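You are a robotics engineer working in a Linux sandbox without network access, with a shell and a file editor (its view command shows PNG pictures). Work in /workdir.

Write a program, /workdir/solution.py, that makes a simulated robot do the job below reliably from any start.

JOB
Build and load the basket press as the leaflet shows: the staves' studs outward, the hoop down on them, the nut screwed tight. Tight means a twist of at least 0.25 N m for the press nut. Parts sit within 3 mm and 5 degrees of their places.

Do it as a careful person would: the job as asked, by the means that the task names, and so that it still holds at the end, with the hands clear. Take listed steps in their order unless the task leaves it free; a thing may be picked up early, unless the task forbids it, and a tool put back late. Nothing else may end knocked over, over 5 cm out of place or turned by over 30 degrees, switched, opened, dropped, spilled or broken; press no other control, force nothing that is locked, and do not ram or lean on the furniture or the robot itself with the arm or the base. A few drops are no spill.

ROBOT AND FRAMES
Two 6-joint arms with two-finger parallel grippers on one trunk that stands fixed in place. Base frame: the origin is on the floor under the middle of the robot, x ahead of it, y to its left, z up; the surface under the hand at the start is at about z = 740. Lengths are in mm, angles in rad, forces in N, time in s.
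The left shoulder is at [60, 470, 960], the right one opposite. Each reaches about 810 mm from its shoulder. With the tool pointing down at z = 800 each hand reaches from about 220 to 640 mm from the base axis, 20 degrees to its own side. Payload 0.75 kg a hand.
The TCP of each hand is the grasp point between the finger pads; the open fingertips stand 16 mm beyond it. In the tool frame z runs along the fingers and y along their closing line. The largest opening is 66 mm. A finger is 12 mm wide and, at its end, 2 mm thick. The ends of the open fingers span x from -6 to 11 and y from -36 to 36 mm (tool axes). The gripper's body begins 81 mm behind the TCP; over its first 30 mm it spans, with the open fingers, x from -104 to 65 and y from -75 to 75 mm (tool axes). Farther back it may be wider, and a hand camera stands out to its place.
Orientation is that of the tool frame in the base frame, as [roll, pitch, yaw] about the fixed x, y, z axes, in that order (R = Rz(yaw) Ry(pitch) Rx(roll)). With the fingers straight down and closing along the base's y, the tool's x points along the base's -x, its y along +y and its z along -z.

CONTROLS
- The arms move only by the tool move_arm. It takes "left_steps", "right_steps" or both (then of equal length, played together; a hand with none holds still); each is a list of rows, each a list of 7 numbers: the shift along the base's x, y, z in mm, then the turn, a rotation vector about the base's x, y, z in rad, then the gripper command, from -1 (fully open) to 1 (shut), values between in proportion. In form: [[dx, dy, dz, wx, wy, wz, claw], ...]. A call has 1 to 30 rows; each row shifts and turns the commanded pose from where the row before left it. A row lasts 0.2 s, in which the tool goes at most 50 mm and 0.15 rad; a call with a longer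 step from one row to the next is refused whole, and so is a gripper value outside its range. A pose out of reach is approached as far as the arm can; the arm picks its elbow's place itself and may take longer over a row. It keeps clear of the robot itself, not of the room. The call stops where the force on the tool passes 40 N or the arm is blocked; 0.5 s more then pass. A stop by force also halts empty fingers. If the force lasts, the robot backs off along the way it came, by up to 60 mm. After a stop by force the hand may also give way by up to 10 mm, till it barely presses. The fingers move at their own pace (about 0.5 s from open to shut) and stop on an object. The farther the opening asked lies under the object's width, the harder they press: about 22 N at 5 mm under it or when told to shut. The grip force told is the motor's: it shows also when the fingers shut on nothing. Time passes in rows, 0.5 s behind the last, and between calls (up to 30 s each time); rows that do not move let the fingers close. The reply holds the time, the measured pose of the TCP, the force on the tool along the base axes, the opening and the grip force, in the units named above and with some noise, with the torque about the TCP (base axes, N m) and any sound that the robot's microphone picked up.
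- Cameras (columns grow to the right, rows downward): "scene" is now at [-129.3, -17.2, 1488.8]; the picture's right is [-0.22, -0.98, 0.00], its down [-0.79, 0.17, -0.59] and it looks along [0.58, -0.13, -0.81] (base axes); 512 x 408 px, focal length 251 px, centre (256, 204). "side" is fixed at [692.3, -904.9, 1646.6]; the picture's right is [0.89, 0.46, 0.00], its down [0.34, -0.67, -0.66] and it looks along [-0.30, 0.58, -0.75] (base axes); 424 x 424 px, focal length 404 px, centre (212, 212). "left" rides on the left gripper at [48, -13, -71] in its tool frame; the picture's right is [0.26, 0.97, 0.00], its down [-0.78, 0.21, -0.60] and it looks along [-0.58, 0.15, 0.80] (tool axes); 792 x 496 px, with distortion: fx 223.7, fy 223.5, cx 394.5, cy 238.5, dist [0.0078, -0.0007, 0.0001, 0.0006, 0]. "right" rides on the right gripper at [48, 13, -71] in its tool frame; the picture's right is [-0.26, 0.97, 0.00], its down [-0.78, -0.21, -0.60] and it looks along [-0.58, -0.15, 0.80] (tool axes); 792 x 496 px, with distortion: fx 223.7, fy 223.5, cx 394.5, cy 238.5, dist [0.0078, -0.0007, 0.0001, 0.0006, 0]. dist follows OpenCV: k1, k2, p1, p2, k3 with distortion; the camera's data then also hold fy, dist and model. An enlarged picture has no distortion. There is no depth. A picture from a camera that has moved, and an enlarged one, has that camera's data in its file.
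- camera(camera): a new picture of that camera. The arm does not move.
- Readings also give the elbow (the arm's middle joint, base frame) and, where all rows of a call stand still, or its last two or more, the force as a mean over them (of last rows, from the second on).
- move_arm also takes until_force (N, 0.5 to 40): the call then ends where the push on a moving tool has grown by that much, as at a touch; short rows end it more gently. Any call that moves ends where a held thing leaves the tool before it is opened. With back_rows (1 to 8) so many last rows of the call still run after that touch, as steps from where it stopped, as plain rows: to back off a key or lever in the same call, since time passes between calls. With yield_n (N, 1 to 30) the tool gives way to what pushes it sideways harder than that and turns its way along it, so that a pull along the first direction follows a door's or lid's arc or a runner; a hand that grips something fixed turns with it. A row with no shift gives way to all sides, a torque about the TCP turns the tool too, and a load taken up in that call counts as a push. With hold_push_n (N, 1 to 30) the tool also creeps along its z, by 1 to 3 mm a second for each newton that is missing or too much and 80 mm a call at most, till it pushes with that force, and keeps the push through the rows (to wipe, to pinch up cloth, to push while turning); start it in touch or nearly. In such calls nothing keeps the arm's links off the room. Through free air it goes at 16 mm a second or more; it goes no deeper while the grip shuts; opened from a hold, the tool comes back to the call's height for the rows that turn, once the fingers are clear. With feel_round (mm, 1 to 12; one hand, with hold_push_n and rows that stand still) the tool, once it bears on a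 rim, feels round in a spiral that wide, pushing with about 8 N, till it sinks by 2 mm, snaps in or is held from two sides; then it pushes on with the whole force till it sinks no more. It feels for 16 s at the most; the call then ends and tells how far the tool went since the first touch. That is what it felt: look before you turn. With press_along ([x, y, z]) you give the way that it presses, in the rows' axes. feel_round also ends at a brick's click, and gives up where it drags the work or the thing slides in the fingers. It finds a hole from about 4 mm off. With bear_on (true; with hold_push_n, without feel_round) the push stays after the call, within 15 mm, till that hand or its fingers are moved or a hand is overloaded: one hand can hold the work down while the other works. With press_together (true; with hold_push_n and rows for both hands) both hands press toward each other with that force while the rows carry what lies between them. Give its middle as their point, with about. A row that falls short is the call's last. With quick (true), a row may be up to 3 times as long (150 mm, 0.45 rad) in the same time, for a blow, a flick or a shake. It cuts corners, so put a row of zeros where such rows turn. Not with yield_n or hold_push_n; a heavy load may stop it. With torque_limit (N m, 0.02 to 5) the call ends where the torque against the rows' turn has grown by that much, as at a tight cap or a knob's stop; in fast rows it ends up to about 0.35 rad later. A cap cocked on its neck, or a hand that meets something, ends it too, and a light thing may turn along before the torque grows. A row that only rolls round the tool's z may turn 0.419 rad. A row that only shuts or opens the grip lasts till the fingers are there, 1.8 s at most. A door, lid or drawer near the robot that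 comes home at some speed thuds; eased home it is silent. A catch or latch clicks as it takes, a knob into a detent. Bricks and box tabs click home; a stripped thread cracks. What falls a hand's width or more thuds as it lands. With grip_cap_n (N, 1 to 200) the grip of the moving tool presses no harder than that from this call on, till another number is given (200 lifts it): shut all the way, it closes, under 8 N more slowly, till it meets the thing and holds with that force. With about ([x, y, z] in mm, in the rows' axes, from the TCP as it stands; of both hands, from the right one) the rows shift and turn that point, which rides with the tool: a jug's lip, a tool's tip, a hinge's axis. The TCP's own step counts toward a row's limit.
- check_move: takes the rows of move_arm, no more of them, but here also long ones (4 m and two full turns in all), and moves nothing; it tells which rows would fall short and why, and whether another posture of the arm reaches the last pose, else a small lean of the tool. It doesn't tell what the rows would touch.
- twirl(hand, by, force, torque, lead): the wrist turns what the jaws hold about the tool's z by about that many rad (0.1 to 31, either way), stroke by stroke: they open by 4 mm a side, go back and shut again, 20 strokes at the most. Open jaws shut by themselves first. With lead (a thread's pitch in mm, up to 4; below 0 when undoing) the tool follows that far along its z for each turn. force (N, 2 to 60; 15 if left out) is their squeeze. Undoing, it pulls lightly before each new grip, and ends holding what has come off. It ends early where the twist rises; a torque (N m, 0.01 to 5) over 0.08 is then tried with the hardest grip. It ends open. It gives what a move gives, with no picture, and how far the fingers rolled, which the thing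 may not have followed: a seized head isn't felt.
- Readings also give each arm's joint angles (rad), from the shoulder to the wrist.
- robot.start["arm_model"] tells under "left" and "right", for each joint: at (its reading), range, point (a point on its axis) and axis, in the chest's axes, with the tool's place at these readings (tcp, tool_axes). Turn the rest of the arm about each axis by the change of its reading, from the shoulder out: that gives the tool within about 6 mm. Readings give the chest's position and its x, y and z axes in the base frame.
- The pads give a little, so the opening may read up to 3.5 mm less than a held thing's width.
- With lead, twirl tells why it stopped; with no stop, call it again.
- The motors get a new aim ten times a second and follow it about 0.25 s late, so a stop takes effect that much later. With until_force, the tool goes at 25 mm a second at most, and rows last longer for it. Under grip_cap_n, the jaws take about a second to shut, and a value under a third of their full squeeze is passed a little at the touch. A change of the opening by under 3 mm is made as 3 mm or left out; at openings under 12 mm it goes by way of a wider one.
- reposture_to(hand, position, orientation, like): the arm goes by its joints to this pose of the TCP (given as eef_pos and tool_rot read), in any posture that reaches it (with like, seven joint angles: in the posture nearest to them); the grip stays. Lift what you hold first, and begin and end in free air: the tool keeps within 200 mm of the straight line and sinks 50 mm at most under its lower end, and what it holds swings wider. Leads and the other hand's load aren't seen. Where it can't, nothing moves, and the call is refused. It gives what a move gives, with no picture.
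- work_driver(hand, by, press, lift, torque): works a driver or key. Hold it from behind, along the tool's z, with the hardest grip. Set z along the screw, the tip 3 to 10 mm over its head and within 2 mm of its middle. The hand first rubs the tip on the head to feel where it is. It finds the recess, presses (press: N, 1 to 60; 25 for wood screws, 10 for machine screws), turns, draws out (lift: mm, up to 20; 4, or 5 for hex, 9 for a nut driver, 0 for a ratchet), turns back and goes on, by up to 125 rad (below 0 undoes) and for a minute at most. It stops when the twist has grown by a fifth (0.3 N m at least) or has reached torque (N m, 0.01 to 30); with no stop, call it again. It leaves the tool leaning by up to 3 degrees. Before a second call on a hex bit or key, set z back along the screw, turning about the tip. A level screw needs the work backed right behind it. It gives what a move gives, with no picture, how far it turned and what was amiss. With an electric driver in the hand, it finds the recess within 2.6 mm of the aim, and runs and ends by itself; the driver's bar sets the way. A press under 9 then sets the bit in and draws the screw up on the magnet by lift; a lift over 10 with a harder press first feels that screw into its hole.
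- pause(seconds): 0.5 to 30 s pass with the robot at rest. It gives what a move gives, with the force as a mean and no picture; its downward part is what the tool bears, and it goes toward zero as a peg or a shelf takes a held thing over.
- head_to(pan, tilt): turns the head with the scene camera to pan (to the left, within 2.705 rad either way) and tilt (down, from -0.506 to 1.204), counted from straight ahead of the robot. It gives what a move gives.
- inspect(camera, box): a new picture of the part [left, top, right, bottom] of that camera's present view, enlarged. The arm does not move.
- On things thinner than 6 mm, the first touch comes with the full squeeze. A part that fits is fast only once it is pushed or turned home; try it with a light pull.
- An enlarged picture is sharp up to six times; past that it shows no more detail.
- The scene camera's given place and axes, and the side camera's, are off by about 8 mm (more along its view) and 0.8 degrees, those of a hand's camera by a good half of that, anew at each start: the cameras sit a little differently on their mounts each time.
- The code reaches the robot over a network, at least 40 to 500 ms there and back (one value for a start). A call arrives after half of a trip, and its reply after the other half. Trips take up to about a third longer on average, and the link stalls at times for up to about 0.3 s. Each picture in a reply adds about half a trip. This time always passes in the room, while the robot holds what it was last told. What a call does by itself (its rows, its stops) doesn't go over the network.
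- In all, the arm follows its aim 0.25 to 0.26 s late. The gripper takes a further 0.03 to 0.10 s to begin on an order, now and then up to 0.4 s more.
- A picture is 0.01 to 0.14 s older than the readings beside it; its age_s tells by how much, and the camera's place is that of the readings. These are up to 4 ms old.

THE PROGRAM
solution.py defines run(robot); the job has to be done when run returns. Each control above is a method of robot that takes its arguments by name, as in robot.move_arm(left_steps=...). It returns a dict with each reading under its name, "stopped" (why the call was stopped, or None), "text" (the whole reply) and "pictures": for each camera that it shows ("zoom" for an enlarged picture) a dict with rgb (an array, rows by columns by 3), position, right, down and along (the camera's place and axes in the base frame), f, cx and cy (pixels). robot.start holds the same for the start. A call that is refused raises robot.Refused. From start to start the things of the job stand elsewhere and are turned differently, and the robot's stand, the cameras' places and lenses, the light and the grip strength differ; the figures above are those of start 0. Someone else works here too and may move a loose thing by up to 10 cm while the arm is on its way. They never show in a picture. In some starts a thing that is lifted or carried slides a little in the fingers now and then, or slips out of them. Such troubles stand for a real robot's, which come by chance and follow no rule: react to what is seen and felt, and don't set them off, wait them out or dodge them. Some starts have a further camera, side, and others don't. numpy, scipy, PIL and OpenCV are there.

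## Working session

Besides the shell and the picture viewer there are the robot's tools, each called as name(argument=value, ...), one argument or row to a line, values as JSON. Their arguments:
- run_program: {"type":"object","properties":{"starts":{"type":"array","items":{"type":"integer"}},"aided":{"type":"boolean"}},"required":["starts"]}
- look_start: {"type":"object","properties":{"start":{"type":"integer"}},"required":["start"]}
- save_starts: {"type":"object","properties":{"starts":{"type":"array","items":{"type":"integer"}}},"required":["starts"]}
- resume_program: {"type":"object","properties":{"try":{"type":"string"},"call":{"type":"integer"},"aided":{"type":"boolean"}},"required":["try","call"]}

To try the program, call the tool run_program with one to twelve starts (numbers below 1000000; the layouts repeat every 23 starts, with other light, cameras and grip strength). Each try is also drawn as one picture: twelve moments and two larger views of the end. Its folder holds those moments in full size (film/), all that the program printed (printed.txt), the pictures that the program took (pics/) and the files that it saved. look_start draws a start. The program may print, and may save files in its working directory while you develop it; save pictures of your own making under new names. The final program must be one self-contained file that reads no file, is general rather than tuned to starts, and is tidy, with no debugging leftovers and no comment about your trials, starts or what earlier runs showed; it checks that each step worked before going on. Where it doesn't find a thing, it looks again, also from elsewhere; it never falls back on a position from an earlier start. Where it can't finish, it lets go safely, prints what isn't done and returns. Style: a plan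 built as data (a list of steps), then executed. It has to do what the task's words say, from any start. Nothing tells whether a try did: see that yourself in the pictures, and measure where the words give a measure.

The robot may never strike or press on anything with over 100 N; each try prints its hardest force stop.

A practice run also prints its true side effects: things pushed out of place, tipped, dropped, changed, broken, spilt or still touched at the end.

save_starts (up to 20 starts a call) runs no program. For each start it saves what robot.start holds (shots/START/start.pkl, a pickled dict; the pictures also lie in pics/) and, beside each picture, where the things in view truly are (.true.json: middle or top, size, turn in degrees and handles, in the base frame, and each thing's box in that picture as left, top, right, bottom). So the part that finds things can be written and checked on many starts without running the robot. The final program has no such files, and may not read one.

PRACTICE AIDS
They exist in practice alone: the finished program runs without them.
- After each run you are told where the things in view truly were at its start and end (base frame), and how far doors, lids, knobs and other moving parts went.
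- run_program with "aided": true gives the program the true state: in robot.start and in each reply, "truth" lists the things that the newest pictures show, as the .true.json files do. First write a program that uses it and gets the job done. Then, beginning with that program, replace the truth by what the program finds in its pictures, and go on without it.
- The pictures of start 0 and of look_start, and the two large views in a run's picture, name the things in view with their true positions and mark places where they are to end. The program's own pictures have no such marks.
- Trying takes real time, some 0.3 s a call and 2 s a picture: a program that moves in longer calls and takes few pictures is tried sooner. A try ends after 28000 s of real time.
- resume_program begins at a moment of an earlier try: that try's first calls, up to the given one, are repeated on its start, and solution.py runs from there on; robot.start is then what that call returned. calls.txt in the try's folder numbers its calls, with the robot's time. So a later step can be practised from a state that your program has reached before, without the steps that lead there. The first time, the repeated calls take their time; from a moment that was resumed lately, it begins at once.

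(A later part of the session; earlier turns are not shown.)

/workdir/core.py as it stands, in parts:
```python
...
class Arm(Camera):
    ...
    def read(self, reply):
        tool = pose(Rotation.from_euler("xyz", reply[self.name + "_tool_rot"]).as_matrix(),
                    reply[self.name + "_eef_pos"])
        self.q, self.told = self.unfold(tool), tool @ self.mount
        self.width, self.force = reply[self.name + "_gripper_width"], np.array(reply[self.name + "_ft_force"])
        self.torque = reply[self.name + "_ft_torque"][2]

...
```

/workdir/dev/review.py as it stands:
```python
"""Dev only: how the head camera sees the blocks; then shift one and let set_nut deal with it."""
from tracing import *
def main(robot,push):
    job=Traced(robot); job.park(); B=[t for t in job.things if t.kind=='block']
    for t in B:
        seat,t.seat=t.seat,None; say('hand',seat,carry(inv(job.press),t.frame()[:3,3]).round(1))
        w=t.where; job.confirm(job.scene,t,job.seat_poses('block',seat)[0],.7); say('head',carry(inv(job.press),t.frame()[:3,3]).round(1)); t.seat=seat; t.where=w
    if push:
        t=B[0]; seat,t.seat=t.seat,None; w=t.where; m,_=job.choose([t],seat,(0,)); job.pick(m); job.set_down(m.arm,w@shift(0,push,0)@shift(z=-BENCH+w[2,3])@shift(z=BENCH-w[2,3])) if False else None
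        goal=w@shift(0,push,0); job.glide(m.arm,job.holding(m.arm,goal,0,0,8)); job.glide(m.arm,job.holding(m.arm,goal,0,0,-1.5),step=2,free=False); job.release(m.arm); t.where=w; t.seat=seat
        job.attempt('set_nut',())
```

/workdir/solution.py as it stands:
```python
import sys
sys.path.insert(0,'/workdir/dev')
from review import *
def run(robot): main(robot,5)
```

```bash
cd /workdir && cat src/9_job.py
```

```text
# ---------------------------------------------------------------- the job

SEATED = (2, 2, 1, 0.015, 0.015, 0.04)             # how a part that was let go may stand from its seat
PROBES = 1.2 * np.array([(0, 0), (0, 0), (-1, 0), (1, 0), (0, 1), (0, -1), (0, 0), (-1, 1), (1, -1), (-1, -1), (1, 1)])
BASKET = Shape([lathe((78, FLOOR), (78, 168), (30, SPINDLE), sides=12)], 10)
APRON = Bulk([lathe((140, 0), (140, 10), sides=12)])  # the bench round a part that is hemmed in


def stages(thing, more):
    """How a part may be set down when it is to get to its seat in so many more moves."""
    kind, now = KINDS[thing.kind], rest_of(thing.kind, thing.where)
    if more == 1:
        return [SAME] + kind.tips * (now is not SAME)
    return [now] + [rest for rest in kind.rests[1:] if rest[2, 2] > now[2, 2] + 0.3]


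def holds(arm):
    """Whether the fingers are still kept apart by their load."""
    return arm.load is not None and arm.width > 0.4 * arm.load.grasp.width


class Job(Survey):
    """The steps of building the press."""

    # ------------------------------------------------------------ choosing

    def seat_poses(self, kind, seat):
        return self.press @ KINDS[kind].seats[seat] @ KINDS[kind].twins

    def open_seats(self, kind):
        """The numbers of the empty seats, the one farthest from the right shoulder first."""
        taken = [thing.seat for thing in self.things if thing.kind == kind]
        reach = length((self.press @ KINDS[kind].seats - self.right.shoulder)[:, :2, 3])
        return [k for k in np.argsort(-reach) if k not in taken]

    def choose(self, loose, seat, relays=(0, 1, 2), shunned=()):
        """Like cheapest, but of the moves for which there is a free way."""
        for _ in range(8):
            move, more = self.cheapest(loose, seat, relays, shunned)
            if not move:
                break
            arm, thing, grasp = move.arm, move.thing, KINDS[move.thing.kind].grasps[move.grasp]
            start = arm.solve(shift(z=LIFT) @ swivelled(thing.where @ grasp.pose, *move.swivel))
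            load = Load(thing, grasp, inv(grasp.pose), None)
            if delivery(arm, start, load, move.goal, self.obstacles(thing), CARES[3:4]) is not None:
                break
            arm.tried.append((thing.kind, move.grasp))
        return move, more

    def cheapest(self, loose, seat, relays, shunned):
        """The best next move of one of some like parts toward a seat, and how many more it needs after that."""
        best, bound = (None, 0), np.inf
        goals = {thing: (self.seat_poses(thing.kind, seat), np.zeros(len(KINDS[thing.kind].twins))) for thing in loose}
        for more, thing in product(range(3), loose):
            obstacles, tired = self.obstacles(thing), 1.5 * thing.moves * more
            if bound < (RELAY + 0.5 + 3 * (more > 1)) * more + tired or not len(goals[thing][0]):
                continue
            if more:
                found = [resting_places(arm, thing.kind, stage, *goals[thing], [*obstacles, *shunned], self.bench)
                         for arm in self.arms for stage in stages(thing, more)]
                goals[thing] = [np.concatenate(column) for column in zip(*found)]
            places, costs = goals[thing]
            for arm in self.arms if len(places) and more in relays else ():
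                move = best_move(arm, thing, places, costs + tired, obstacles, bound)
                if move:
                    best, bound = (move, more), move.cost
        return best

    def shut_off(self, thing):
        """Whether the finished basket would make a thing much harder to take than it is now."""
        now, later = (min(taking(arm, thing, obstacles, 20)[0].min() for arm in self.arms)
                      for obstacles in (self.obstacles(thing), self.obstacles(*self.things) + [(BASKET, self.press)]))
        return later > now + 2

    # ------------------------------------------------------------ looking

    def locate(self, arm, thing, least=0.4):
        """Find a loose thing anew with the hand camera."""
        view, screens = self.look(arm, thing.corners(), 18), self.screens(thing)
        tilt = 0.01 if thing.upright() else 0.04
        fit = hunt(view, [thing.body()], thing.frame(), (5, 5, 1.5, tilt, tilt, 0.06), screens)
        if fit.share < least:
            raise Trouble(f"a {thing.kind} is not where it should be")
        if fit.share > 0.4:
            thing.where = fit.motion @ thing.where
            thing.where = facing([view.reduced(2)], thing, screens, 15)

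    def in_hand(self, arm, margin=12):
        """Measure how the load sits in the fingers, where it may slide and swing; gives the view if it shows that."""
        thing, grasp, held, _ = arm.load
        if not holds(arm):
            raise Trouble(f"the {thing.kind} has left the fingers")
        thing.where = arm.tool() @ held
        view, screens, pads = self.look(arm, thing.corners(), margin), self.screens(thing), arm.tool() @ shift(*PAD)
        between = inv(grasp.pose @ shift(*PAD))

        def fitted(picture, where, *effort):
            slip = inv(pads) @ where @ inv(between)
            flat = pads @ shift(slip[0, 3], 0, slip[2, 3]) @ turn("y", np.arctan2(slip[0, 2], slip[0, 0])) @ between
            fit = align([picture], [(thing.shape, flat)], pads, IN_HAND, screens, *effort, start=where @ inv(flat))
            return fit._replace(motion=fit.motion @ flat)

        def support(fit):
            return (fit.share - 0.25) * fit.count

        best = fitted(view, thing.where, (16, 8, 4))
        if best.count < 70:
            return view
        if best.share < 0.52:
            small = view.reduced(3)
            fits = [fitted(small, pads @ turn("y", swing) @ inv(pads) @ shift(z=-slide) @ thing.where, (8, 4), 16)
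                    for swing, slide in product(np.arange(-8, 9) * 0.14, (0, 7, 14))]
            other = max((fitted(view, fit.motion, (8, 4)) for fit in sorted(fits, key=support)[-4:]), key=support)
            best = other if other.share > 0.45 and support(other) > 1.25 * support(best) else best
        if best.share < 0.36 or support(best) < 16:
            return None
        thing.where, arm.load = best.motion, arm.load._replace(held=inv(arm.tool()) @ best.motion)
        return view

    def watch(self, arm, margin=12):
        """Like in_hand, where the load has to be seen."""
        view = self.in_hand(arm, margin)
        if not view:
            raise Trouble(f"the {arm.load.thing.kind} is not seen well in the fingers")
        return view

    def gauge(self, arm, seat):
        """Look at the load and the press together; gives the seat as it lies for this arm here."""
        return self.seen_seat(self.watch(arm, 22), arm.load.thing, seat)

    def seen_seat(self, view, thing, seat):
        """A seat as it lies in a view of the press, with a thing before it."""
        fit = align([view], self.assembly(), seat, (1.5, 1.5, 0.7, 0.004, 0.004, 0.004), [(*thing.body(), 1.5)])
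        return fit.motion @ seat if fit.share > 0.3 else seat

    # ------------------------------------------------------------ handling

    def pick(self, move):
        """Take a thing up; tells False if it stands elsewhere than planned for."""
        arm, thing, planned = move.arm, move.thing, move.thing.where
        grasp = KINDS[thing.kind].grasps[move.grasp]
        opening = spread_for(grasp, move.swivel)
        self.travel(arm, backed(swivelled(planned @ grasp.pose, *move.swivel)), opening + 16)
        self.locate(arm, thing)
        if apart(thing.shape, planned, thing.where) > 8:
            return False
        tool = swivelled(thing.where @ grasp.pose, *move.swivel)
        self.glide(arm, backed(tool, 26), opening=opening)
        self.settle(arm, backed(tool, 26), PAD, 1.5)
        arm.tried.append((thing.kind, move.grasp))
        if not self.settle(arm, tool, PAD, 1.2, 1.2, step=4) and length((arm.tool() - tool)[:3, 3]) > 4:
            raise Trouble(f"the fingers do not get round the {thing.kind}")
        self.grip(arm, 0)
        angles = np.linspace(0, move.swivel[0], 9)
        askew = swivelled(thing.where @ grasp.pose, np.interp(arm.width, breadth(grasp, angles), angles))
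        grasp = grasp._replace(pose=inv(thing.where) @ askew)
        arm.load = Load(thing, grasp, inv(grasp.pose), tool)
        self.glide(arm, shift(z=LIFT) @ tool)
        self.in_hand(arm)
        return True

    def holding(self, arm, goal, x=0.0, y=0.0, z=0.0):
        """The tool's pose that holds the load at an offset from a goal, if the hand has room at that goal."""
        tool = goal @ inv(arm.load.held)
        if (within_reach(arm.solve(tool)) < -0.06
                or np.isinf(crowding(arm, way_down(tool), arm.width, self.obstacles(arm.load.thing), -1.5))):
            raise Trouble(f"the {arm.load.thing.kind} has shifted too far in the fingers")
        return beside(goal, (x, y, z)) @ inv(arm.load.held)

    def release(self, arm):
        thing, grasp, held, _ = arm.load
        thing.where, arm.load = arm.tool() @ held, None
        self.relax(arm)
        self.grip(arm, grasp.width + 2 * LET_GO)
        self.glide(arm, backed(arm.tool(), 22), step=4)
        self.glide(arm, backed(arm.tool(), 26), opening=grasp.width + 2 * grasp.gap + 16)

    def set_down(self, arm, goal):
        """Stand the load on the bench."""
        thing = arm.load.thing
        self.watch(arm)
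        self.glide(arm, self.holding(arm, goal, 0, 0, 7), step=5)
        goal = shift(*(arm.tool() @ arm.load.held - goal)[:2, 3]) @ goal
        self.glide(arm, self.holding(arm, goal, 0, 0, -3), step=2, free=False)
        self.release(arm)
        thing.where = at_rest(thing.kind, goal)
        self.locate(arm, thing)

    def deliver(self, arm, goal):
        """Carry the load to just before its goal."""
        self.holding(arm, goal)
        stops = delivery(arm, arm.q, arm.load, goal, self.obstacles(arm.load.thing))
        if stops is None:
            raise Trouble(f"the {arm.load.thing.kind} cannot be brought to its place")
        self.sweep(arm, stops)

    def insert(self, arm, seat):
        """Lower the load into its seat; where it meets a rim or ends up aside, lift it and aim anew."""
        thing = arm.load.thing
        kind, sole = KINDS[thing.kind], thing.shape.corners[thing.shape.corners[:, 2] < 1]
        levels = [*np.arange(kind.gate - 7, 1, -10), -1.5]
        berth = -kind.berth * unit(carry(inv(seat), self.press[:3, 3])[:2])
        goal, hover = self.gauge(arm, seat), kind.gate + 5
        for probe in PROBES:
            aside = (berth + probe) * (hover > kind.gate)
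            self.settle(arm, self.holding(arm, goal, *aside, hover), arm.load.held[:3, 3], kind.slack, step=5)
            for height in [height for height in levels if height < hover]:
                self.glide(arm, self.holding(arm, goal, *aside * (height > 0), height), step=3, free=False)
                goal = self.gauge(arm, seat)
                miss = inv(goal) @ thing.where
                if miss[2, 3] > max(height + 5, 4.5) or carry(miss, sole)[:, 2].max() > max(height, 0) + 8:
                    hover = kind.gate + 5
                    break
            else:
                if length(miss[:2, 3]) < kind.play and abs(miss[1, 0]) < 0.06:
                    return
                hover = 5
            self.glide(arm, shift(z=hover + 3 - miss[2, 3]) @ arm.tool(), step=5, free=False)
            goal = self.gauge(arm, seat)
        raise Trouble(f"the {thing.kind} does not go into its place")

    def confirm(self, camera, thing, seat, doubt=0.0):
        """Look at a part that was let go in its seat; tells whether it sits there, give or take some mm."""
        view = self.look(camera, thing.corners(), 22)
        goal = self.seen_seat(view, thing, seat)
        fit = align([view], [(thing.shape, goal)], goal @ shift(*thing.shape.middle), SEATED,
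                    self.screens(thing), (16, 8, 4))
        if fit.share < 0.3:
            raise Trouble(f"the {thing.kind} is not seen in its place")
        miss = inv(goal) @ fit.motion @ goal
        sits = (length((carry(miss, thing.shape.middle) - thing.shape.middle)[:2]) < KINDS[thing.kind].leeway + doubt
                and miss[2, 3] < 3 and length(untwist(miss)[3:]) < 0.06)
        thing.where = seat @ (levelled(miss, 0) if sits else miss)
        return sits

    def carry_out(self, move, seat=None):
        """Take a part to the bench, or to the seat with that number."""
        if self.pick(move):
            self.deliver(move.arm, move.goal)
            if seat is None:
                self.set_down(move.arm, move.goal)
            else:
                self.insert(move.arm, move.goal)
                self.release(move.arm)
                move.thing.seat = seat if self.confirm(move.arm, move.thing, move.goal) else None
            move.thing.moves += 1
            move.arm.tried.clear()

    def nudge(self, parts):
        """Where none of some parts can be taken as it lies, stand one up or push it into the open; tells if so."""
        ways = [best_nudge(self.arms, thing, self.obstacles(thing), self.bench) for thing in parts]
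        if all(np.isinf(way[0]) for way in ways):
            return False
        _, thing, arm, tools = min(ways, key=lambda way: way[0])
        self.travel(arm, backed(tools[0], 70), 40)
        self.locate(arm, thing)
        cost, _, _, tools = best_nudge([arm], thing, self.obstacles(thing), self.bench)
        if np.isinf(cost):
            return False
        self.travel(arm, backed(tools[0], 48), 0.1)
        if not self.settle(arm, shift(z=5) @ tools[0], PAD, 2, 2, step=5):
            raise Trouble(f"the fingertips do not get to the {thing.kind}")
        self.lower(arm, shift(z=-5) @ tools[0], 2)
        path = arm.solve(tools)
        self.play(arm, path[1:] - path[0] + arm.aim)
        self.glide(arm, backed(arm.tool(), 48))
        self.take_stock()
        return True

    def make_room(self, parts):
        """Carry off the nearest loose thing that hems in one of some parts."""
        aprons = [(APRON, levelled(part.frame(), BENCH)) for part in parts]
        nearby = [(length((thing.frame() - where)[:2, 3]), thing) for thing, (_, where) in product(self.things, aprons)
                  if thing.seat is None and thing not in parts]
        for distance, thing in sorted(nearby, key=lambda entry: entry[0]):
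            move, _ = self.choose([thing] if distance < 160 else [], 0, (1, 2), aprons)
            if move:
                return self.carry_out(move)
        raise Trouble("no part for this step can be reached")

    def fetch(self):
        """Bring within easy reach what stands far behind the press."""
        for thing in 2 * [thing for thing in self.things if thing.kind != "parcel"]:
            move, _ = self.choose([thing] if self.shut_off(thing) else [], 0, (1, 2))
            if move:
                self.carry_out(move)

    def fill(self, kind, left):
        """Seat parts of a kind till so many seats are left, by way of the bench where one grasp will not do."""
        for _ in range(10):
            seats = self.open_seats(kind)
            if len(seats) <= left:
                return
            loose = [thing for thing in self.things if thing.seat is None]
            astray = [thing for thing in loose if overlap(thing.body(), (BASKET, self.press))]
            parts = [thing for thing in loose if thing.kind == kind]
            if astray:
                parts = [max(astray, key=lambda thing: thing.frame()[2, 3])]
                seats.sort(key=lambda k: length((self.seat_poses(kind, k)[0] - parts[0].frame())[:2, 3]))
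            due = all(thing.kind == kind for thing in parts)
            move, more = self.choose(parts, seats[0]) if due else self.choose(parts, 0, (1, 2))
            if move:
                self.carry_out(move, None if more else seats[0])
            elif not self.nudge(parts):
                self.make_room(parts)
        raise Trouble(f"a {kind} does not get to its place")

    def set_nut(self):
        """Set the nut on the spindle, once the blocks, which nothing holds till then, are seen to sit still."""
        self.park()
        for thing in self.things:
            if thing.kind == "block" and thing.seat is not None:
                seat, thing.seat = thing.seat, None
                if self.confirm(self.scene, thing, self.seat_poses("block", seat)[0], 0.7):
                    thing.seat = seat
        self.fill("block", 0)
        self.fill("nut", 0)

    def tighten(self):
        """Screw the nut down by half turns till it bears on the blocks with the twist asked for."""
        arm, nut = self.right, next(thing for thing in self.things if thing.kind == "nut")
        opening, idle = HUB_GRASP.width + 2 * HUB_GRASP.gap, [0.1]
        for _ in range(40):
            self.travel(arm, backed(stroke(arm, nut.where)[0], 30), opening)
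            self.locate(arm, nut, 0.3)
            local = inv(self.press) @ nut.where
            nut.where = self.press @ levelled(local, local[2, 3])
            tools = stroke(arm, nut.where)
            self.travel(arm, backed(tools[0], 30), opening)
            self.settle(arm, tools[0], PAD, 1.5, 1.5, step=4)
            self.grip(arm, 0)
            if abs(arm.width - HUB_GRASP.width) > 4:
                raise Trouble("the fingers have missed the nut's hub")
            before, goal = arm.q[5], np.median(idle) + TIGHT
            aims = arm.solve(shift(z=-2.5) @ tools) - arm.lag.at(arm.q, 0)
            if self.play(arm, [*aims[1:], aims[-1]], torque_limit=0.3):
                for _ in range(45):
                    if arm.torque < goal and arm.aim[5] < JOINT_HIGH[5]:
                        self.play(arm, [arm.aim + (0, 0, 0, 0, 0, 0.015)] * 2)
            else:
                idle.append(min(arm.torque, 0.3))
            twist_felt, turned = arm.torque, arm.q[5] - before
            self.relax(arm)
            self.grip(arm, opening)
            self.glide(arm, backed(arm.tool(), 30), step=5)
            nut.where = nut.where @ turn("z", -turned) @ shift(z=-turned * PITCH / (2 * PI))
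            if twist_felt >= goal:
                if local[2, 3] > NUT_HOME + 4:
                    raise Trouble("the nut has seized above the blocks")
                return
        raise Trouble("the nut does not draw tight")

    # ------------------------------------------------------------ after trouble

    def let_go(self):
        """Put what a hand still holds back where it was taken; open the hand and draw it back."""
        for arm in self.arms:
            if holds(arm) and length((arm.tool() - arm.load.origin)[:2, 3]) > 12:
                self.glide(arm, raised(arm, arm.tool()), step=5, free=False)
                self.travel(arm, raised(arm, arm.load.origin))
            if holds(arm):
                self.lower(arm, arm.load.origin)
            if arm.load or arm.tool()[2, 3] < BENCH + SPINDLE + 30:
                arm.load = None
                self.relax(arm)
                self.grip(arm, max(arm.opening, arm.width + 2 * LET_GO))
                self.glide(arm, backed(arm.tool(), 35), step=5, free=False)

    def attempt(self, action, arguments):
        """Carry out a step; after trouble, free the hands, look anew and try again. Tells if it is done."""
        for tries in range(TRIES):
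            try:
                if tries:
                    self.let_go()
                    if self.bench:
                        self.take_stock()
                getattr(self, action)(*arguments)
                return True
            except (Trouble, self.robot.Refused) as trouble:
                print(f"Trouble: {trouble}")
        return False

    def withdraw(self):
        for action in (self.let_go, self.let_go, self.park):
            try:
                action()
            except (Trouble, self.robot.Refused) as trouble:
                print(f"Trouble: {trouble}")


def seating(words, kind):
    """A step for each seat of a kind of part."""
    return [(words, "fill", kind, left) for left in reversed(range(len(KINDS[kind].seats)))]


TRIES = 8
PLAN = [
    ("find the press", "find_fixtures"),
    ("calibrate the cameras and arms", "calibrate"),
    ("find the parts", "take_stock"),
    ("fetch the parts from behind the press", "fetch"),
    *seating("load the parcels", "parcel"),
    *seating("stand the staves in their slots, studs outward", "stave"),
    *seating("lower the hoop onto the studs", "hoop"),
    *seating("lay in the half boards", "board"),
    *seating("lay on the blocks", "block"),
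    ("set the nut on the spindle", "set_nut"),
    ("screw the nut tight", "tighten"),
]


def run(robot):
    job = Job(robot)
    for number, (_, action, *arguments) in enumerate(PLAN):
        if not job.attempt(action, arguments):
            print("Not done:", "; ".join(dict.fromkeys(step[0] for step in PLAN[number:])))
            break
    else:
        print("The press is built and the nut is tight.")
    job.withdraw()
```

```bash
cd /workdir && cp core.py solution.py && cp core.py dev/core_v2.py && python3 -c "import ast;ast.parse(open('solution.py').read())" && head -30 solution.py && df -h . | tail -1
```

```text
"""Build and load the basket press with two arms, guided by edge models of its parts."""
from collections import namedtuple
from copy import copy
from functools import lru_cache
from itertools import cycle, product

import cv2
import numpy as np
from scipy.optimize import least_squares
from scipy.spatial import ConvexHull
from scipy.spatial.transform import Rotation

cv2.setNumThreads(1)
PI = np.pi


# ---------------------------------------------------------------- poses (4 x 4, mm and rad)

def pose(rot=np.eye(3), at=(0, 0, 0)):
    rot, at = np.asarray(rot), np.asarray(at)
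    m = np.zeros(np.broadcast_shapes(rot.shape[:-2], at.shape[:-1]) + (4, 4))
    m[..., :3, :3], m[..., :3, 3], m[..., 3, 3] = rot, at, 1
    return m


def shift(x=0.0, y=0.0, z=0.0):
    return pose(at=np.stack(np.broadcast_arrays(x, y, z), -1))


def turn(axis, angle):
/dev/vda        252G   12G   70G  14% /
```

run_program(
  starts=[126,127,128,129],
)

```text
start 126: the program ran to its end; ended at 1726 s after 797 calls; force stops 0; side effects: none; picture: runs/047_start126/film.png
truly, at the start (base frame, mm): oak stave middle [630.0, 71.0, 792.0], turned 72.0 degrees; oak stave middle [389.0, 154.0, 792.0], turned -120.0 degrees; oak stave middle [490.0, -37.0, 792.0], turned -73.0 degrees; oak stave middle [583.0, -218.0, 792.0], turned 170.0 degrees; oak stave middle [291.0, 240.0, 792.0], turned 77.0 degrees; oak stave middle [596.0, -59.0, 792.0], turned 97.0 degrees; oak stave middle [603.0, 174.0, 792.0], turned -88.0 degrees; oak stave middle [384.0, 328.0, 792.0], turned -148.0 degrees; iron hoop middle [554.0, -368.0, 748.0], turned -78.0 degrees; pomace parcel middle [303.0, 13.0, 780.0], turned -156.0 degrees; half board middle [315.0, -267.0, 753.0], turned 110.0 degrees; press block middle [334.0, -634.0, 753.0], turned 113.0 degrees; pomace parcel middle [306.0, 109.0, 780.0], turned -41.0 degrees; half board middle [327.0, -485.0, 753.0], turned -74.0 degrees; press block middle [566.0, -621.0, 753.0], turned 56.0 degrees; press nut middle [299.0, -79.0, 756.0], turned 62.0 degrees
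truly, at the end (base frame, mm): oak stave middle [388.0, -192.0, 842.0], turned -45.0 degrees; oak stave middle [430.0, -91.0, 842.0], turned -180.0 degrees; oak stave middle [489.0, -150.0, 842.0], turned 90.0 degrees; oak stave middle [472.0, -108.0, 842.0], turned 135.0 degrees; oak stave middle [472.0, -192.0, 842.0], turned 45.0 degrees; oak stave middle [371.0, -150.0, 842.0], turned -90.0 degrees; oak stave middle [430.0, -210.0, 842.0], turned 0.0 degrees; oak stave middle [388.0, -108.0, 842.0], turned -135.0 degrees; iron hoop middle [430.0, -151.0, 872.0], turned -90.0 degrees; pomace parcel middle [458.0, -150.0, 830.0], turned -90.0 degrees; half board middle [405.0, -150.0, 883.0], turned 90.0 degrees; press block middle [430.0, -128.0, 895.0], turned -92.0 degrees; pomace parcel middle [403.0, -151.0, 830.0], turned 89.0 degrees; half board middle [456.0, -149.0, 883.0], turned -90.0 degrees; press block middle [431.0, -171.0, 895.0], turned -90.0 degrees; press nut middle [430.0, -150.0, 924.0], turned 71.0 degrees
Trouble: a block is not where it should be
The press is built and the nut is tight.

start 127: the program ran to its end; ended at 1802 s after 827 calls; force stops 0; side effects: none; picture: runs/047_start127/film.png
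truly, at the start (base frame, mm): oak stave middle [450.0, 383.0, 792.0], turned -115.0 degrees; oak stave middle [638.0, 216.0, 792.0], turned -8.0 degrees; oak stave middle [357.0, 153.0, 792.0], turned -162.0 degrees; oak stave middle [569.0, -197.0, 792.0], turned -84.0 degrees; oak stave middle [584.0, 71.0, 792.0], turned -53.0 degrees; oak stave middle [662.0, -8.0, 792.0], turned 3.0 degrees; oak stave middle [433.0, 252.0, 792.0], turned 64.0 degrees; oak stave middle [629.0, 411.0, 792.0], turned -33.0 degrees; iron hoop middle [701.0, -367.0, 748.0], turned 121.0 degrees; pomace parcel middle [332.0, 29.0, 780.0], turned -161.0 degrees; half board middle [503.0, -304.0, 753.0], turned -41.0 degrees; press block middle [346.0, -293.0, 753.0], turned -163.0 degrees; pomace parcel middle [334.0, 277.0, 780.0], turned -118.0 degrees; half board middle [487.0, -544.0, 753.0], turned 37.0 degrees; press block middle [354.0, -407.0, 753.0], turned 56.0 degrees; press nut middle [376.0, -151.0, 756.0], turned 74.0 degrees
truly, at the end (base frame, mm): oak stave middle [522.0, -92.0, 842.0], turned 45.0 degrees; oak stave middle [438.0, -93.0, 842.0], turned -45.0 degrees; oak stave middle [437.0, -7.0, 842.0], turned -135.0 degrees; oak stave middle [480.0, 10.0, 842.0], turned 180.0 degrees; oak stave middle [420.0, -50.0, 842.0], turned -90.0 degrees; oak stave middle [539.0, -50.0, 842.0], turned 90.0 degrees; oak stave middle [522.0, -8.0, 842.0], turned 135.0 degrees; oak stave middle [480.0, -109.0, 842.0], turned 0.0 degrees; iron hoop middle [479.0, -49.0, 872.0], turned -90.0 degrees; pomace parcel middle [508.0, -50.0, 830.0], turned -91.0 degrees; half board middle [453.0, -46.0, 883.0], turned 86.0 degrees; press block middle [481.0, -26.0, 895.0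], turned 87.0 degrees; pomace parcel middle [453.0, -48.0, 830.0], turned 90.0 degrees; half board middle [505.0, -50.0, 883.0], turned -92.0 degrees; press block middle [480.0, -71.0, 895.0], turned -93.0 degrees; press nut middle [480.0, -50.0, 924.0], turned -11.0 degrees
The press is built and the nut is tight.

start 128: the program ran to its end; ended at 1749 s after 855 calls; force stops 0; side effects: none; picture: runs/047_start128/film.png
truly, at the start (base frame, mm): oak stave middle [249.0, 43.0, 792.0], turned -85.0 degrees; oak stave middle [388.0, 30.0, 792.0], turned 34.0 degrees; oak stave middle [244.0, 104.0, 792.0], turned 160.0 degrees; oak stave middle [615.0, -316.0, 792.0], turned 121.0 degrees; oak stave middle [531.0, 247.0, 792.0], turned 103.0 degrees; oak stave middle [300.0, -108.0, 792.0], turned -15.0 degrees; oak stave middle [488.0, -73.0, 792.0], turned -142.0 degrees; oak stave middle [488.0, 290.0, 792.0], turned -108.0 degrees; iron hoop middle [516.0, -441.0, 748.0], turned -89.0 degrees; pomace parcel middle [300.0, -27.0, 780.0], turned -165.0 degrees; half board middle [365.0, -528.0, 753.0], turned 132.0 degrees; press block middle [357.0, -419.0, 753.0], turned -90.0 degrees; pomace parcel middle [371.0, 156.0, 780.0], turned -82.0 degrees; half board middle [271.0, -651.0, 753.0], turned 83.0 degrees; press block middle [406.0, -636.0, 753.0], turned 17.0 degrees; press nut middle [294.0, -175.0, 756.0], turned 175.0 degrees
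truly, at the end (base frame, mm): oak stave middle [472.0, -158.0, 842.0], turned 135.0 degrees; oak stave middle [388.0, -158.0, 842.0], turned -135.0 degrees; oak stave middle [388.0, -242.0, 842.0], turned -45.0 degrees; oak stave middle [489.0, -200.0, 842.0], turned 90.0 degrees; oak stave middle [430.0, -260.0, 842.0], turned 0.0 degrees; oak stave middle [472.0, -242.0, 842.0], turned 45.0 degrees; oak stave middle [430.0, -141.0, 842.0], turned 180.0 degrees; oak stave middle [370.0, -200.0, 842.0], turned -90.0 degrees; iron hoop middle [430.0, -200.0, 872.0], turned 90.0 degrees; pomace parcel middle [458.0, -202.0, 830.0], turned -91.0 degrees; half board middle [456.0, -199.0, 883.0], turned -91.0 degrees; press block middle [430.0, -221.0, 895.0], turned -90.0 degrees; pomace parcel middle [403.0, -202.0, 830.0], turned 90.0 degrees; half board middle [403.0, -200.0, 883.0], turned 90.0 degrees; press block middle [431.0, -178.0, 895.0], turned -92.0 degrees; press nut middle [430.0, -200.0, 924.0], turned -134.0 degrees
Trouble: the right arm was stopped on its way: stopped in row 5 (right hand): the held thing left the tool; the commanded pose is now the measured one
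Trouble: the right arm was stopped on its way: stopped in row 12 (right hand): the held thing left the tool; the commanded pose is now the measured one
The press is built and the nut is tight.

start 129: the program ran to its end; ended at 2209 s after 1064 calls; force stops 0; side effects: none; picture: runs/047_start129/film.png
truly, at the start (base frame, mm): oak stave middle [616.0, 197.0, 792.0], turned 12.0 degrees; oak stave middle [629.0, 247.0, 792.0], turned 21.0 degrees; oak stave middle [247.0, -109.0, 792.0], turned 78.0 degrees; oak stave middle [529.0, -275.0, 792.0], turned 136.0 degrees; oak stave middle [381.0, 233.0, 792.0], turned -72.0 degrees; oak stave middle [554.0, -3.0, 792.0], turned -110.0 degrees; oak stave middle [313.0, -132.0, 792.0], turned -6.0 degrees; oak stave middle [375.0, 323.0, 792.0], turned 2.0 degrees; iron hoop middle [501.0, -445.0, 748.0], turned -89.0 degrees; pomace parcel middle [645.0, 81.0, 780.0], turned 72.0 degrees; half board middle [369.0, -308.0, 753.0], turned -89.0 degrees; press block middle [515.0, -602.0, 753.0], turned -158.0 degrees; pomace parcel middle [319.0, 126.0, 780.0], turned -96.0 degrees; half board middle [274.0, -437.0, 753.0], turned -98.0 degrees; press block middle [277.0, -621.0, 753.0], turned -96.0 degrees; press nut middle [277.0, -308.0, 756.0], turned 132.0 degrees
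truly, at the end (base frame, mm): oak stave middle [489.0, -150.0, 842.0], turned 90.0 degrees; oak stave middle [388.0, -192.0, 842.0], turned -45.0 degrees; oak stave middle [472.0, -192.0, 842.0], turned 45.0 degrees; oak stave middle [472.0, -108.0, 842.0], turned 135.0 degrees; oak stave middle [371.0, -150.0, 842.0], turned -90.0 degrees; oak stave middle [388.0, -108.0, 842.0], turned -135.0 degrees; oak stave middle [430.0, -91.0, 842.0], turned 180.0 degrees; oak stave middle [430.0, -210.0, 842.0], turned 0.0 degrees; iron hoop middle [431.0, -150.0, 872.0], turned 90.0 degrees; pomace parcel middle [402.0, -149.0, 830.0], turned 90.0 degrees; half board middle [405.0, -150.0, 883.0], turned 90.0 degrees; press block middle [430.0, -172.0, 895.0], turned -91.0 degrees; pomace parcel middle [457.0, -150.0, 830.0], turned -90.0 degrees; half board middle [455.0, -149.0, 883.0], turned -90.0 degrees; press block middle [430.0, -128.0, 895.0], turned -90.0 degrees; press nut middle [430.0, -150.0, 924.0], turned 168.0 degrees
Trouble: the parcel has shifted too far in the fingers
Trouble: a parcel is not where it should be
Trouble: a block is not where it should be
The press is built and the nut is tight.
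```

View /workdir/runs/047_start127/film.png

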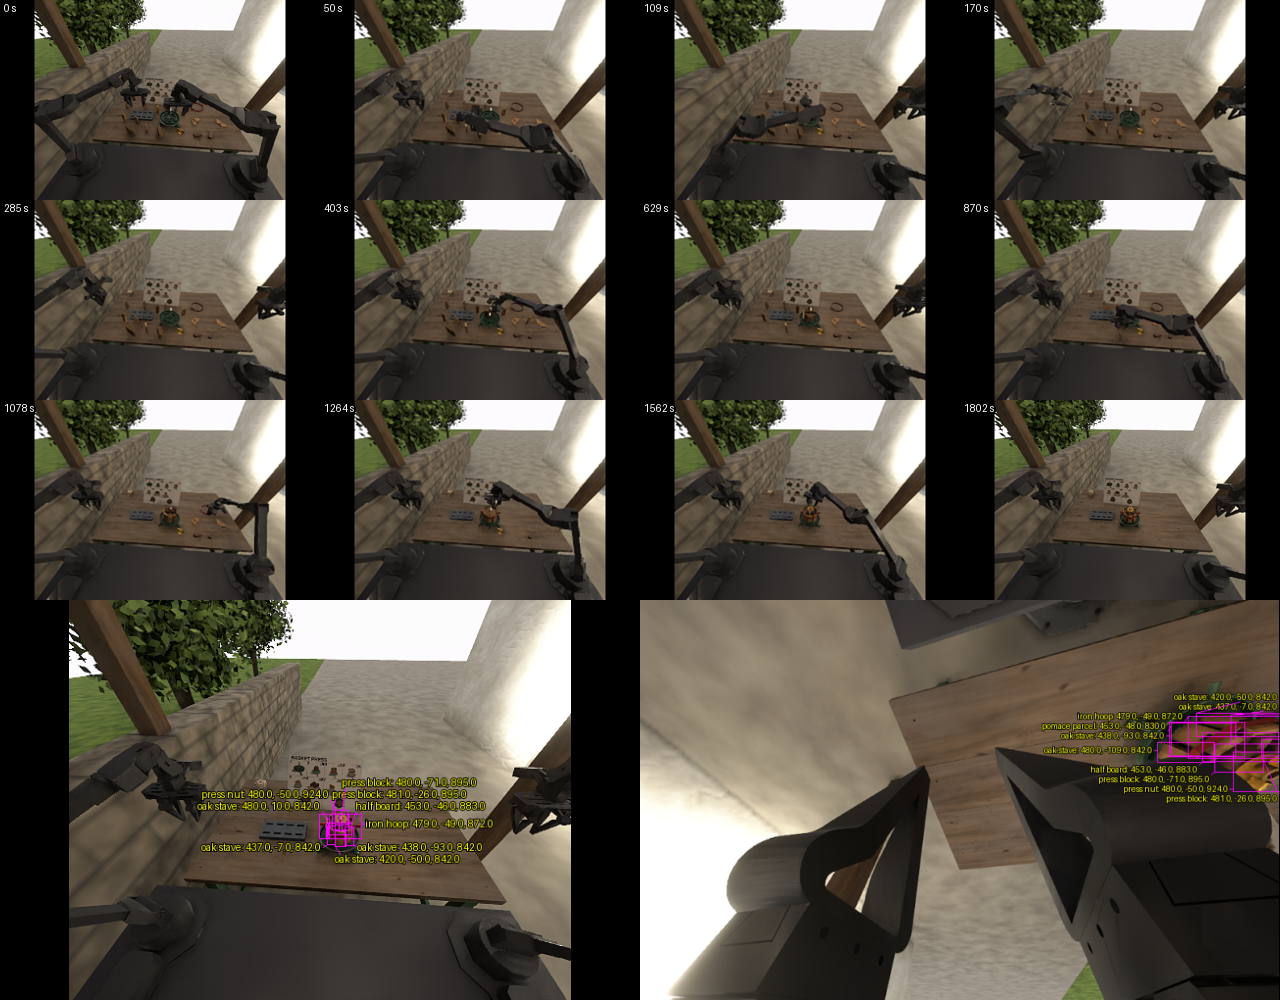

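```bash
cd /workdir && ls runs/047_start127 runs/047_start127/film && ls runs/047_start127/pics | wc -l && tail -150 runs/047_start127/calls.txt | cut -c1-170; cat src/2_parts.py
```

```text
runs/047_start127:
calls.txt
film
film.png
pics
printed.txt
solution.py

runs/047_start127/film:
00_0s.png
01_50s.png
02_109s.png
03_170s.png
04_285s.png
05_403s.png
06_629s.png
07_870s.png
08_1078s.png
09_1264s.png
10_1562s.png
11_1802s.png
432
678 1418.2 s move_arm
679 1420.4 s move_arm
680 1422.2 s move_arm
681 1422.4 s inspect
682 1425.1 s move_arm
683 1425.3 s inspect
684 1427.2 s move_arm
685 1429.8 s move_arm
686 1431.6 s move_arm
687 1432.8 s move_arm
688 1443.0 s move_arm
689 1444.0 s move_arm
690 1445.4 s move_arm
691 1447.8 s move_arm
692 1454.7 s move_arm
693 1457.9 s move_arm
694 1458.2 s inspect
695 1460.0 s move_arm
696 1462.6 s move_arm
697 1463.8 s move_arm
698 1470.8 s move_arm
699 1471.8 s move_arm
700 1473.0 s move_arm
701 1475.4 s move_arm
702 1482.3 s move_arm
703 1485.3 s move_arm
704 1485.6 s inspect
705 1487.4 s move_arm
706 1490.2 s move_arm
707 1491.4 s move_arm
708 1498.8 s move_arm
709 1499.9 s move_arm
710 1501.1 s move_arm
711 1503.5 s move_arm
712 1510.4 s move_arm
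713 1514.2 s move_arm
714 1514.5 s inspect
715 1516.3 s move_arm
716 1519.1 s move_arm
717 1520.3 s move_arm
718 1521.5 s move_arm
719 1529.0 s move_arm
720 1529.9 s move_arm
721 1531.1 s move_arm
722 1533.5 s move_arm
723 1540.4 s move_arm
724 1543.6 s move_arm
725 1543.9 s inspect
726 1545.7 s move_arm
727 1548.5 s move_arm
728 1549.9 s move_arm
729 1557.7 s move_arm
730 1558.8 s move_arm
731 1560.0 s move_arm
732 1562.4 s move_arm
733 1569.4 s move_arm
734 1572.7 s move_arm
735 1572.9 s inspect
736 1574.8 s move_arm
737 1577.4 s move_arm
738 1578.8 s move_arm
739 1580.0 s move_arm
740 1586.6 s move_arm
741 1587.8 s move_arm
742 1588.9 s move_arm
743 1591.3 s move_arm
744 1598.2 s move_arm
745 1601.2 s move_arm
746 1601.5 s inspect
747 1603.3 s move_arm
748 1605.9 s move_arm
749 1607.5 s move_arm
750 1614.5 s move_arm
751 1615.5 s move_arm
752 1616.7 s move_arm
753 1619.1 s move_arm
754 1626.0 s move_arm
755 1629.0 s move_arm
756 1629.3 s inspect
757 1631.2 s move_arm
758 1633.6 s move_arm
759 1634.8 s move_arm
760 1636.0 s move_arm
761 1643.8 s move_arm
762 1644.8 s move_arm
763 1646.0 s move_arm
764 1648.3 s move_arm
765 1655.2 s move_arm
766 1658.2 s move_arm
767 1658.5 s inspect
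768 1660.3 s move_arm
769 1662.8 s move_arm
770 1664.0 s move_arm
771 1670.6 s move_arm
772 1671.6 s move_arm
773 1672.6 s move_arm
774 1675.0 s move_arm
775 1681.9 s move_arm
776 1684.9 s move_arm
777 1685.2 s inspect
778 1687.0 s move_arm
779 1689.5 s move_arm
780 1690.7 s move_arm
781 1697.4 s move_arm
782 1698.4 s move_arm
783 1699.6 s move_arm
784 1702.0 s move_arm
785 1708.9 s move_arm
786 1712.5 s move_arm
787 1712.8 s inspect
788 1714.7 s move_arm
789 1717.2 s move_arm
790 1718.4 s move_arm
791 1725.4 s move_arm
792 1726.4 s move_arm
793 1727.6 s move_arm
794 1730.0 s move_arm
795 1736.9 s move_arm
796 1740.5 s move_arm
797 1740.8 s inspect
798 1742.6 s move_arm
799 1745.2 s move_arm
800 1746.4 s move_arm
801 1747.6 s move_arm
802 1749.0 s move_arm
803 1756.4 s move_arm
804 1757.4 s move_arm
805 1758.5 s move_arm
806 1761.0 s move_arm
807 1767.9 s move_arm
808 1771.5 s move_arm
809 1771.8 s inspect
810 1773.6 s move_arm
811 1776.2 s move_arm
812 1777.4 s move_arm
813 1778.9 s move_arm
814 1780.1 s move_arm
815 1781.3 s move_arm
816 1782.5 s move_arm
817 1783.7 s move_arm
818 1784.9 s move_arm
819 1786.1 s move_arm
820 1787.3 s move_arm
821 1788.5 s move_arm
822 1789.6 s move_arm
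823 1790.7 s move_arm
824 1791.9 s move_arm
825 1794.2 s move_arm
826 1801.0 s move_arm
827 1802.0 s move_arm
# ---------------------------------------------------------------- the things of the job

BENCH = 740.0                             # the bench top, in the base frame
FLOOR, RING, SPINDLE = 50.0, 66.0, 188.5  # the press's floor, its ring of slots, its spindle's tip
LEAFLET_LEAN = 0.4


def press_shape():
    gusset = prism([(51.6, 18.4), (62.3, 18.4), (62.3, 25.8), (51.6, 21.37)], FLOOR, RING)
    gusset = np.vstack([gusset, carry(turn("z", PI / 4), gusset * (1, -1, 1))])
    feet = around(cuboid(80.5, 117.3, -11.9, 11.9, 0, 6.5), 3)
    return Shape(wall(48.7, 51.6, FLOOR, RING, 8) + wall(62.3, 66.8, FLOOR, RING, 8) + around(gusset, 8)
                 + ring((86.8, FLOOR), (93.2, FLOOR), (95.8, 64), (90.5, 64), sides=40)
                 + [lathe((93.48, FLOOR), (60, 38), sides=40), lathe((6.95, FLOOR), (6.95, 98.7)),
                    lathe((7.1, 98.7), (7.1, SPINDLE - 2), (5.1, SPINDLE)),
                    cuboid(-5.6, 5.6, -48.7, 48.7, FLOOR, 61.5)] + feet,
                 3, feet + [lathe((60, 0), (97, 45), (97, RING), sides=16), cuboid(-118, -90, -7, 7, 38, 56),
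                            lathe((7.3, RING), (7.3, SPINDLE), sides=12)])


def rack_shape():
    xs = [-115] + [55 * k + s for k in (-1.5, -0.5, 0.5, 1.5) for s in (-19, 19)] + [115]
    bars = [cuboid(-115, 115, a, b, 0, 23.7) for a, b in ((-55, -36), (-24, 24), (36, 55))]
    posts = [cuboid(a, b, y - 6, y + 6, 0, 23.7) for a, b in zip(xs[::2], xs[1::2]) for y in (-30, 30)]
    return Shape(bars + posts, 3, [cuboid(-115, 115, -55, 55, 0, 24)])


SHAPES = {
    "press": press_shape(),
    "rack": rack_shape(),
    "leaflet": Shape([np.vstack([cuboid(0, 200, -216, 216, 0, 1), cuboid(110, 125, -216, 216, 280, 281)])], 8),
    "parcel": Shape([np.vstack(mirrored(prism([(45.5, -18), (45.5, -7.5), (19.6, 18.4)], 0.4, 79)))]),
    "stave": Shape([np.vstack(mirrored([(17.85, y, z) for y, z in
                                        ((-4.9, 0), (4.9, 0), (4.9, 98.5), (2, 104), (-4.9, 104))])),
                    cuboid(-6.8, 6.8, 4.9, 9.8, 67.7, 73.6)]),
    "hoop": Shape(wall(63, 66.1, 0, 15.6, 8) + mirrored(cuboid(66.1, 91.8, -3, 3, 0, 15.6)), 3),
    "board": Shape(mirrored(prism([(8.4, -24.9), (50.4, -24.9), (50.4, -4.8), (20.8, 24.8), (8.4, 24.8)], 0, 11.8))
                   + [cuboid(-8.4, 8.4, -17.3, 24.8, 0, 11.8), cuboid(-6.7, 6.7, -9.4, 18, 11.8, 26.3)]),
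    "block": Shape([cuboid(-12.9, 12.9, -33.8, 33.8, 0, 25.6)]),
    "nut": Shape([lathe((28.1, 0), (28.1, 3.7), sides=32), lathe((13.1, 3.7), (13.1, 24))]
                 + wall(7.1, 13, 24, 25.9, 24) + mirrored(cuboid(11.2, 29.5, -2.9, 2.9, 10.4, 30.8))),
}

# How the two log tints (red over blue, green over both) of each thing differ from the bench's.
TINTS = {"press": (-0.4, 0.5), "rack": (-0.55, 0.0), "parcel": (0.24, 0.09),
         "stave": (0.38, 0.11), "hoop": (0.3, -0.45), "board": (0.2, 0.07), "block": (0.05, -0.13), "nut": (0.5, 0.3)}

DOWN = turn("y", PI)                      # the tool with its fingers straight down
PAD = np.array([4.0, 0.0, 9.0])           # the middle of the finger pads, in the tool frame

Grasp = namedtuple("Grasp", "pose width gap cost seating")  # seating: a further cost for work in the press
Kind = namedtuple("Kind", "grasps rests seats twins entries gate slack play leeway ends tips berth",
                  defaults=[1, [], 0])


def pinches(point, heading, width, gap, leans, cost=0.0, seating=0.0):
    """Grasps with the pads at a point of a part: both ways round, leaning about the closing line."""
    return [Grasp(shift(*point) @ turn("z", heading + flip) @ DOWN @ turn("y", np.radians(lean)) @ shift(*-PAD),
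                  width, gap, cost, seating) for flip in (0, PI) for lean in leans]


def lying(kind, *turns):
    """Poses in which a part touches the bench once it is spun and then tilted by so many degrees."""
    shape = SHAPES[kind]
    poses = [turn("x", tilt) @ turn("z", spin) @ shift(*-shape.middle) for spin, tilt in np.radians(turns)]
    return [shift(z=-carry(where, shape.corners)[:, 2].min()) @ where for where in poses]


LEANS = range(-75, 76, 15)
SAME, HALF_TURN = np.eye(4), turn("z", PI)


def telltale(kind, count, turns):
    """The last solids of a shape, the rest of it, and turns of the part that only those solids tell apart."""
    solids = SHAPES[kind].solids
    return Shape(solids[-count:], 1.5), Bulk(solids[:-count]), np.array(turns)


TELLTALES = {"stave": telltale("stave", 1, [a @ b for a, b in product((SAME, shift(z=104) @ DOWN), (SAME, HALF_TURN))]),
             "press": telltale("press", 4, turn("z", np.arange(8) * PI / 4)),
             "hoop": telltale("hoop", 2, turn("z", np.arange(4) * PI / 4)),
             "nut": telltale("nut", 2, turn("z", np.arange(18) * PI / 18))}

HUB_GRASP = pinches((0, 0, 16), -0.4, 26, 7, [0])[0]  # askew, so that the wings stop a slip
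PITCH, NUT_HOME, TIGHT = 2.0, FLOOR + 118, 0.45   # the thread's pitch, the blocks' top, the twist aimed at (N m)

# grasps: in the part's frame. rests: how it can lie on the bench. seats: its places in the press's frame.
# twins: turns that make no difference there. entries: where it may hover before it goes in, from its seat.
# gate: the height over its seat at which it gets narrow. slack: how well it has to be centred there.
# play: how far off it may seem when it is down. leeway: how far off it may be once it is let go.
# ends: at how many turns about its own y it looks alike. tips: poses from which it settles upright.
# berth: how much farther from the spindle it passes the gate.
KINDS = {
    "parcel": Kind(
        grasps=[g for x in (-15, 0, 15) for g in pinches((x, 0, 71), 0, 36.4, 5, LEANS, 0.3 * (x != 0))
                + pinches((x, 0, 76), 0, 36.4, 4, LEANS, 1.2)],
        rests=[SAME, *lying("parcel", (0, 90), (0, -90))], ends=2,
        seats=[turn("z", side * PI / 2) @ shift(0, 27.5, FLOOR) for side in (1, -1)],
        twins=[SAME], entries=[(0, 16, 34), (0, 6, 100)], gate=16, slack=1.0, play=1.2, leeway=1.8),
    "stave": Kind(
        grasps=pinches((0, 0, 92), 0, 10, 7, LEANS) + pinches((0, 0, 91), PI / 2, 36, 5, LEANS, 2.5, 4)
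        + [g for x in (-10, 10) for g in pinches((x, 0, 94), 0, 10, 7, (-68, -52, 52, 68), 0.6)]
        + pinches((0, 0, 50), 0, 10, 7, (-110, -90, -70, 70, 90, 110), 3, 5)
        + [g for y, z in product((-5, 5), (30, 55, 85))
           for g in pinches((0, y, z), PI / 2, 36, 5, range(-150, 151, 12), 3, 5)],
        rests=[SAME, *lying("stave", (0, 90), (0, -85.9), (90, 90), (-90, 90))], ends=2,
        seats=[turn("z", k * PI / 4) @ shift(0, 57, FLOOR) for k in range(8)],
        twins=[SAME], entries=[(0, 18, 36), (0, 0, 40), (0, 0, 120)], gate=16, slack=0.7, play=3.5, leeway=4.2),
    "hoop": Kind(
        grasps=[g for x in (-77, 77) for g in pinches((x, 0, 9.5), 0, 6, 6, LEANS)]
        + [g for a in np.arange(8) * PI / 4 if abs(np.cos(a)) < 0.9
           for g in pinches((64.5 * np.cos(a), 64.5 * np.sin(a), 9.5), a + PI / 2, 3, 6, LEANS, 1.0)],
        rests=[SAME], ends=2, seats=[turn("z", PI / 2) @ shift(z=FLOOR + 73.8)],
        twins=[SAME, HALF_TURN], entries=[(0, 0, 52), (0, 0, 80)], gate=29, slack=1.2, play=4.5, leeway=2.2),
    "board": Kind(
        grasps=[g for y in (-1.5, 5) for g in pinches((0, y, 21), PI / 2, 13.4, 6, LEANS, 0.7 * (y > 0))]
        + [g for x in (-14, 14) for g in pinches((x, 0, 6), 0, 49.7, 5, (-150, -135, -125, 125, 135, 150, 180), 3, 9)],
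        rests=[SAME, *lying("board", (0, 90), (0, 180))], tips=lying("board", *product((90, -90), (55, 70))),
        seats=[turn("z", side * PI / 2) @ shift(0, 25.5, FLOOR + 80) for side in (1, -1)],
        twins=[SAME], entries=[(0, 14, 42), (0, 0, 75)], gate=24, slack=0.8, play=3.0, leeway=2.2),
    "block": Kind(
        grasps=[g for y in (-21, 21) for g in pinches((0, y, 24), PI / 2, 26, 4, LEANS, 0.2)]
        + pinches((0, 0, 16), PI / 2, 26, 6, LEANS),
        rests=[SAME, *lying("block", (0, 90), (0, -90))], ends=4,
        seats=[shift(-side / 2, side * 21.3, FLOOR + 92) @ turn("z", PI / 2) for side in (1, -1)],
        twins=[SAME, HALF_TURN], entries=[(12, 0, 32), (-12, 0, 32), (0, 0, 62)], gate=14.5, slack=0.9, play=1.4,
        leeway=1.6, berth=1.5),
    "nut": Kind(
        grasps=[g for a in (-0.45, 0, 0.45) for g in pinches((0, 0, 16), a, 26, 6, LEANS, 2 * abs(a))]
        + [g for x in (-22, 22) for g in pinches((x, 0, 23), 0, 6, 6, LEANS, 2.0)]
        + pinches((0, 0, 17), PI / 2, 59, 3.5, range(-168, 181, 12), 3, 9)
        + [g._replace(pose=turn("z", side * PI / 2 + a) @ turn("x", -PI / 2) @ g.pose) for side, a in
           product((0, 2), (-0.5, 0, 0.5)) for g in pinches((0, -1.85, 22), 0, 3.7, 4, (-25, 0, 25), 3, 9)],
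        rests=[SAME, *lying("nut", (0, 124), (0, -124), (0, 180))], tips=lying("nut", *product((0, 180), (30, 50))),
        seats=[shift(z=SPINDLE - 9)], twins=[turn("z", k * PI / 6) for k in range(12)],
        entries=[(0, 0, 28)], gate=9, slack=0.7, play=2.0, leeway=2.2),
}
```

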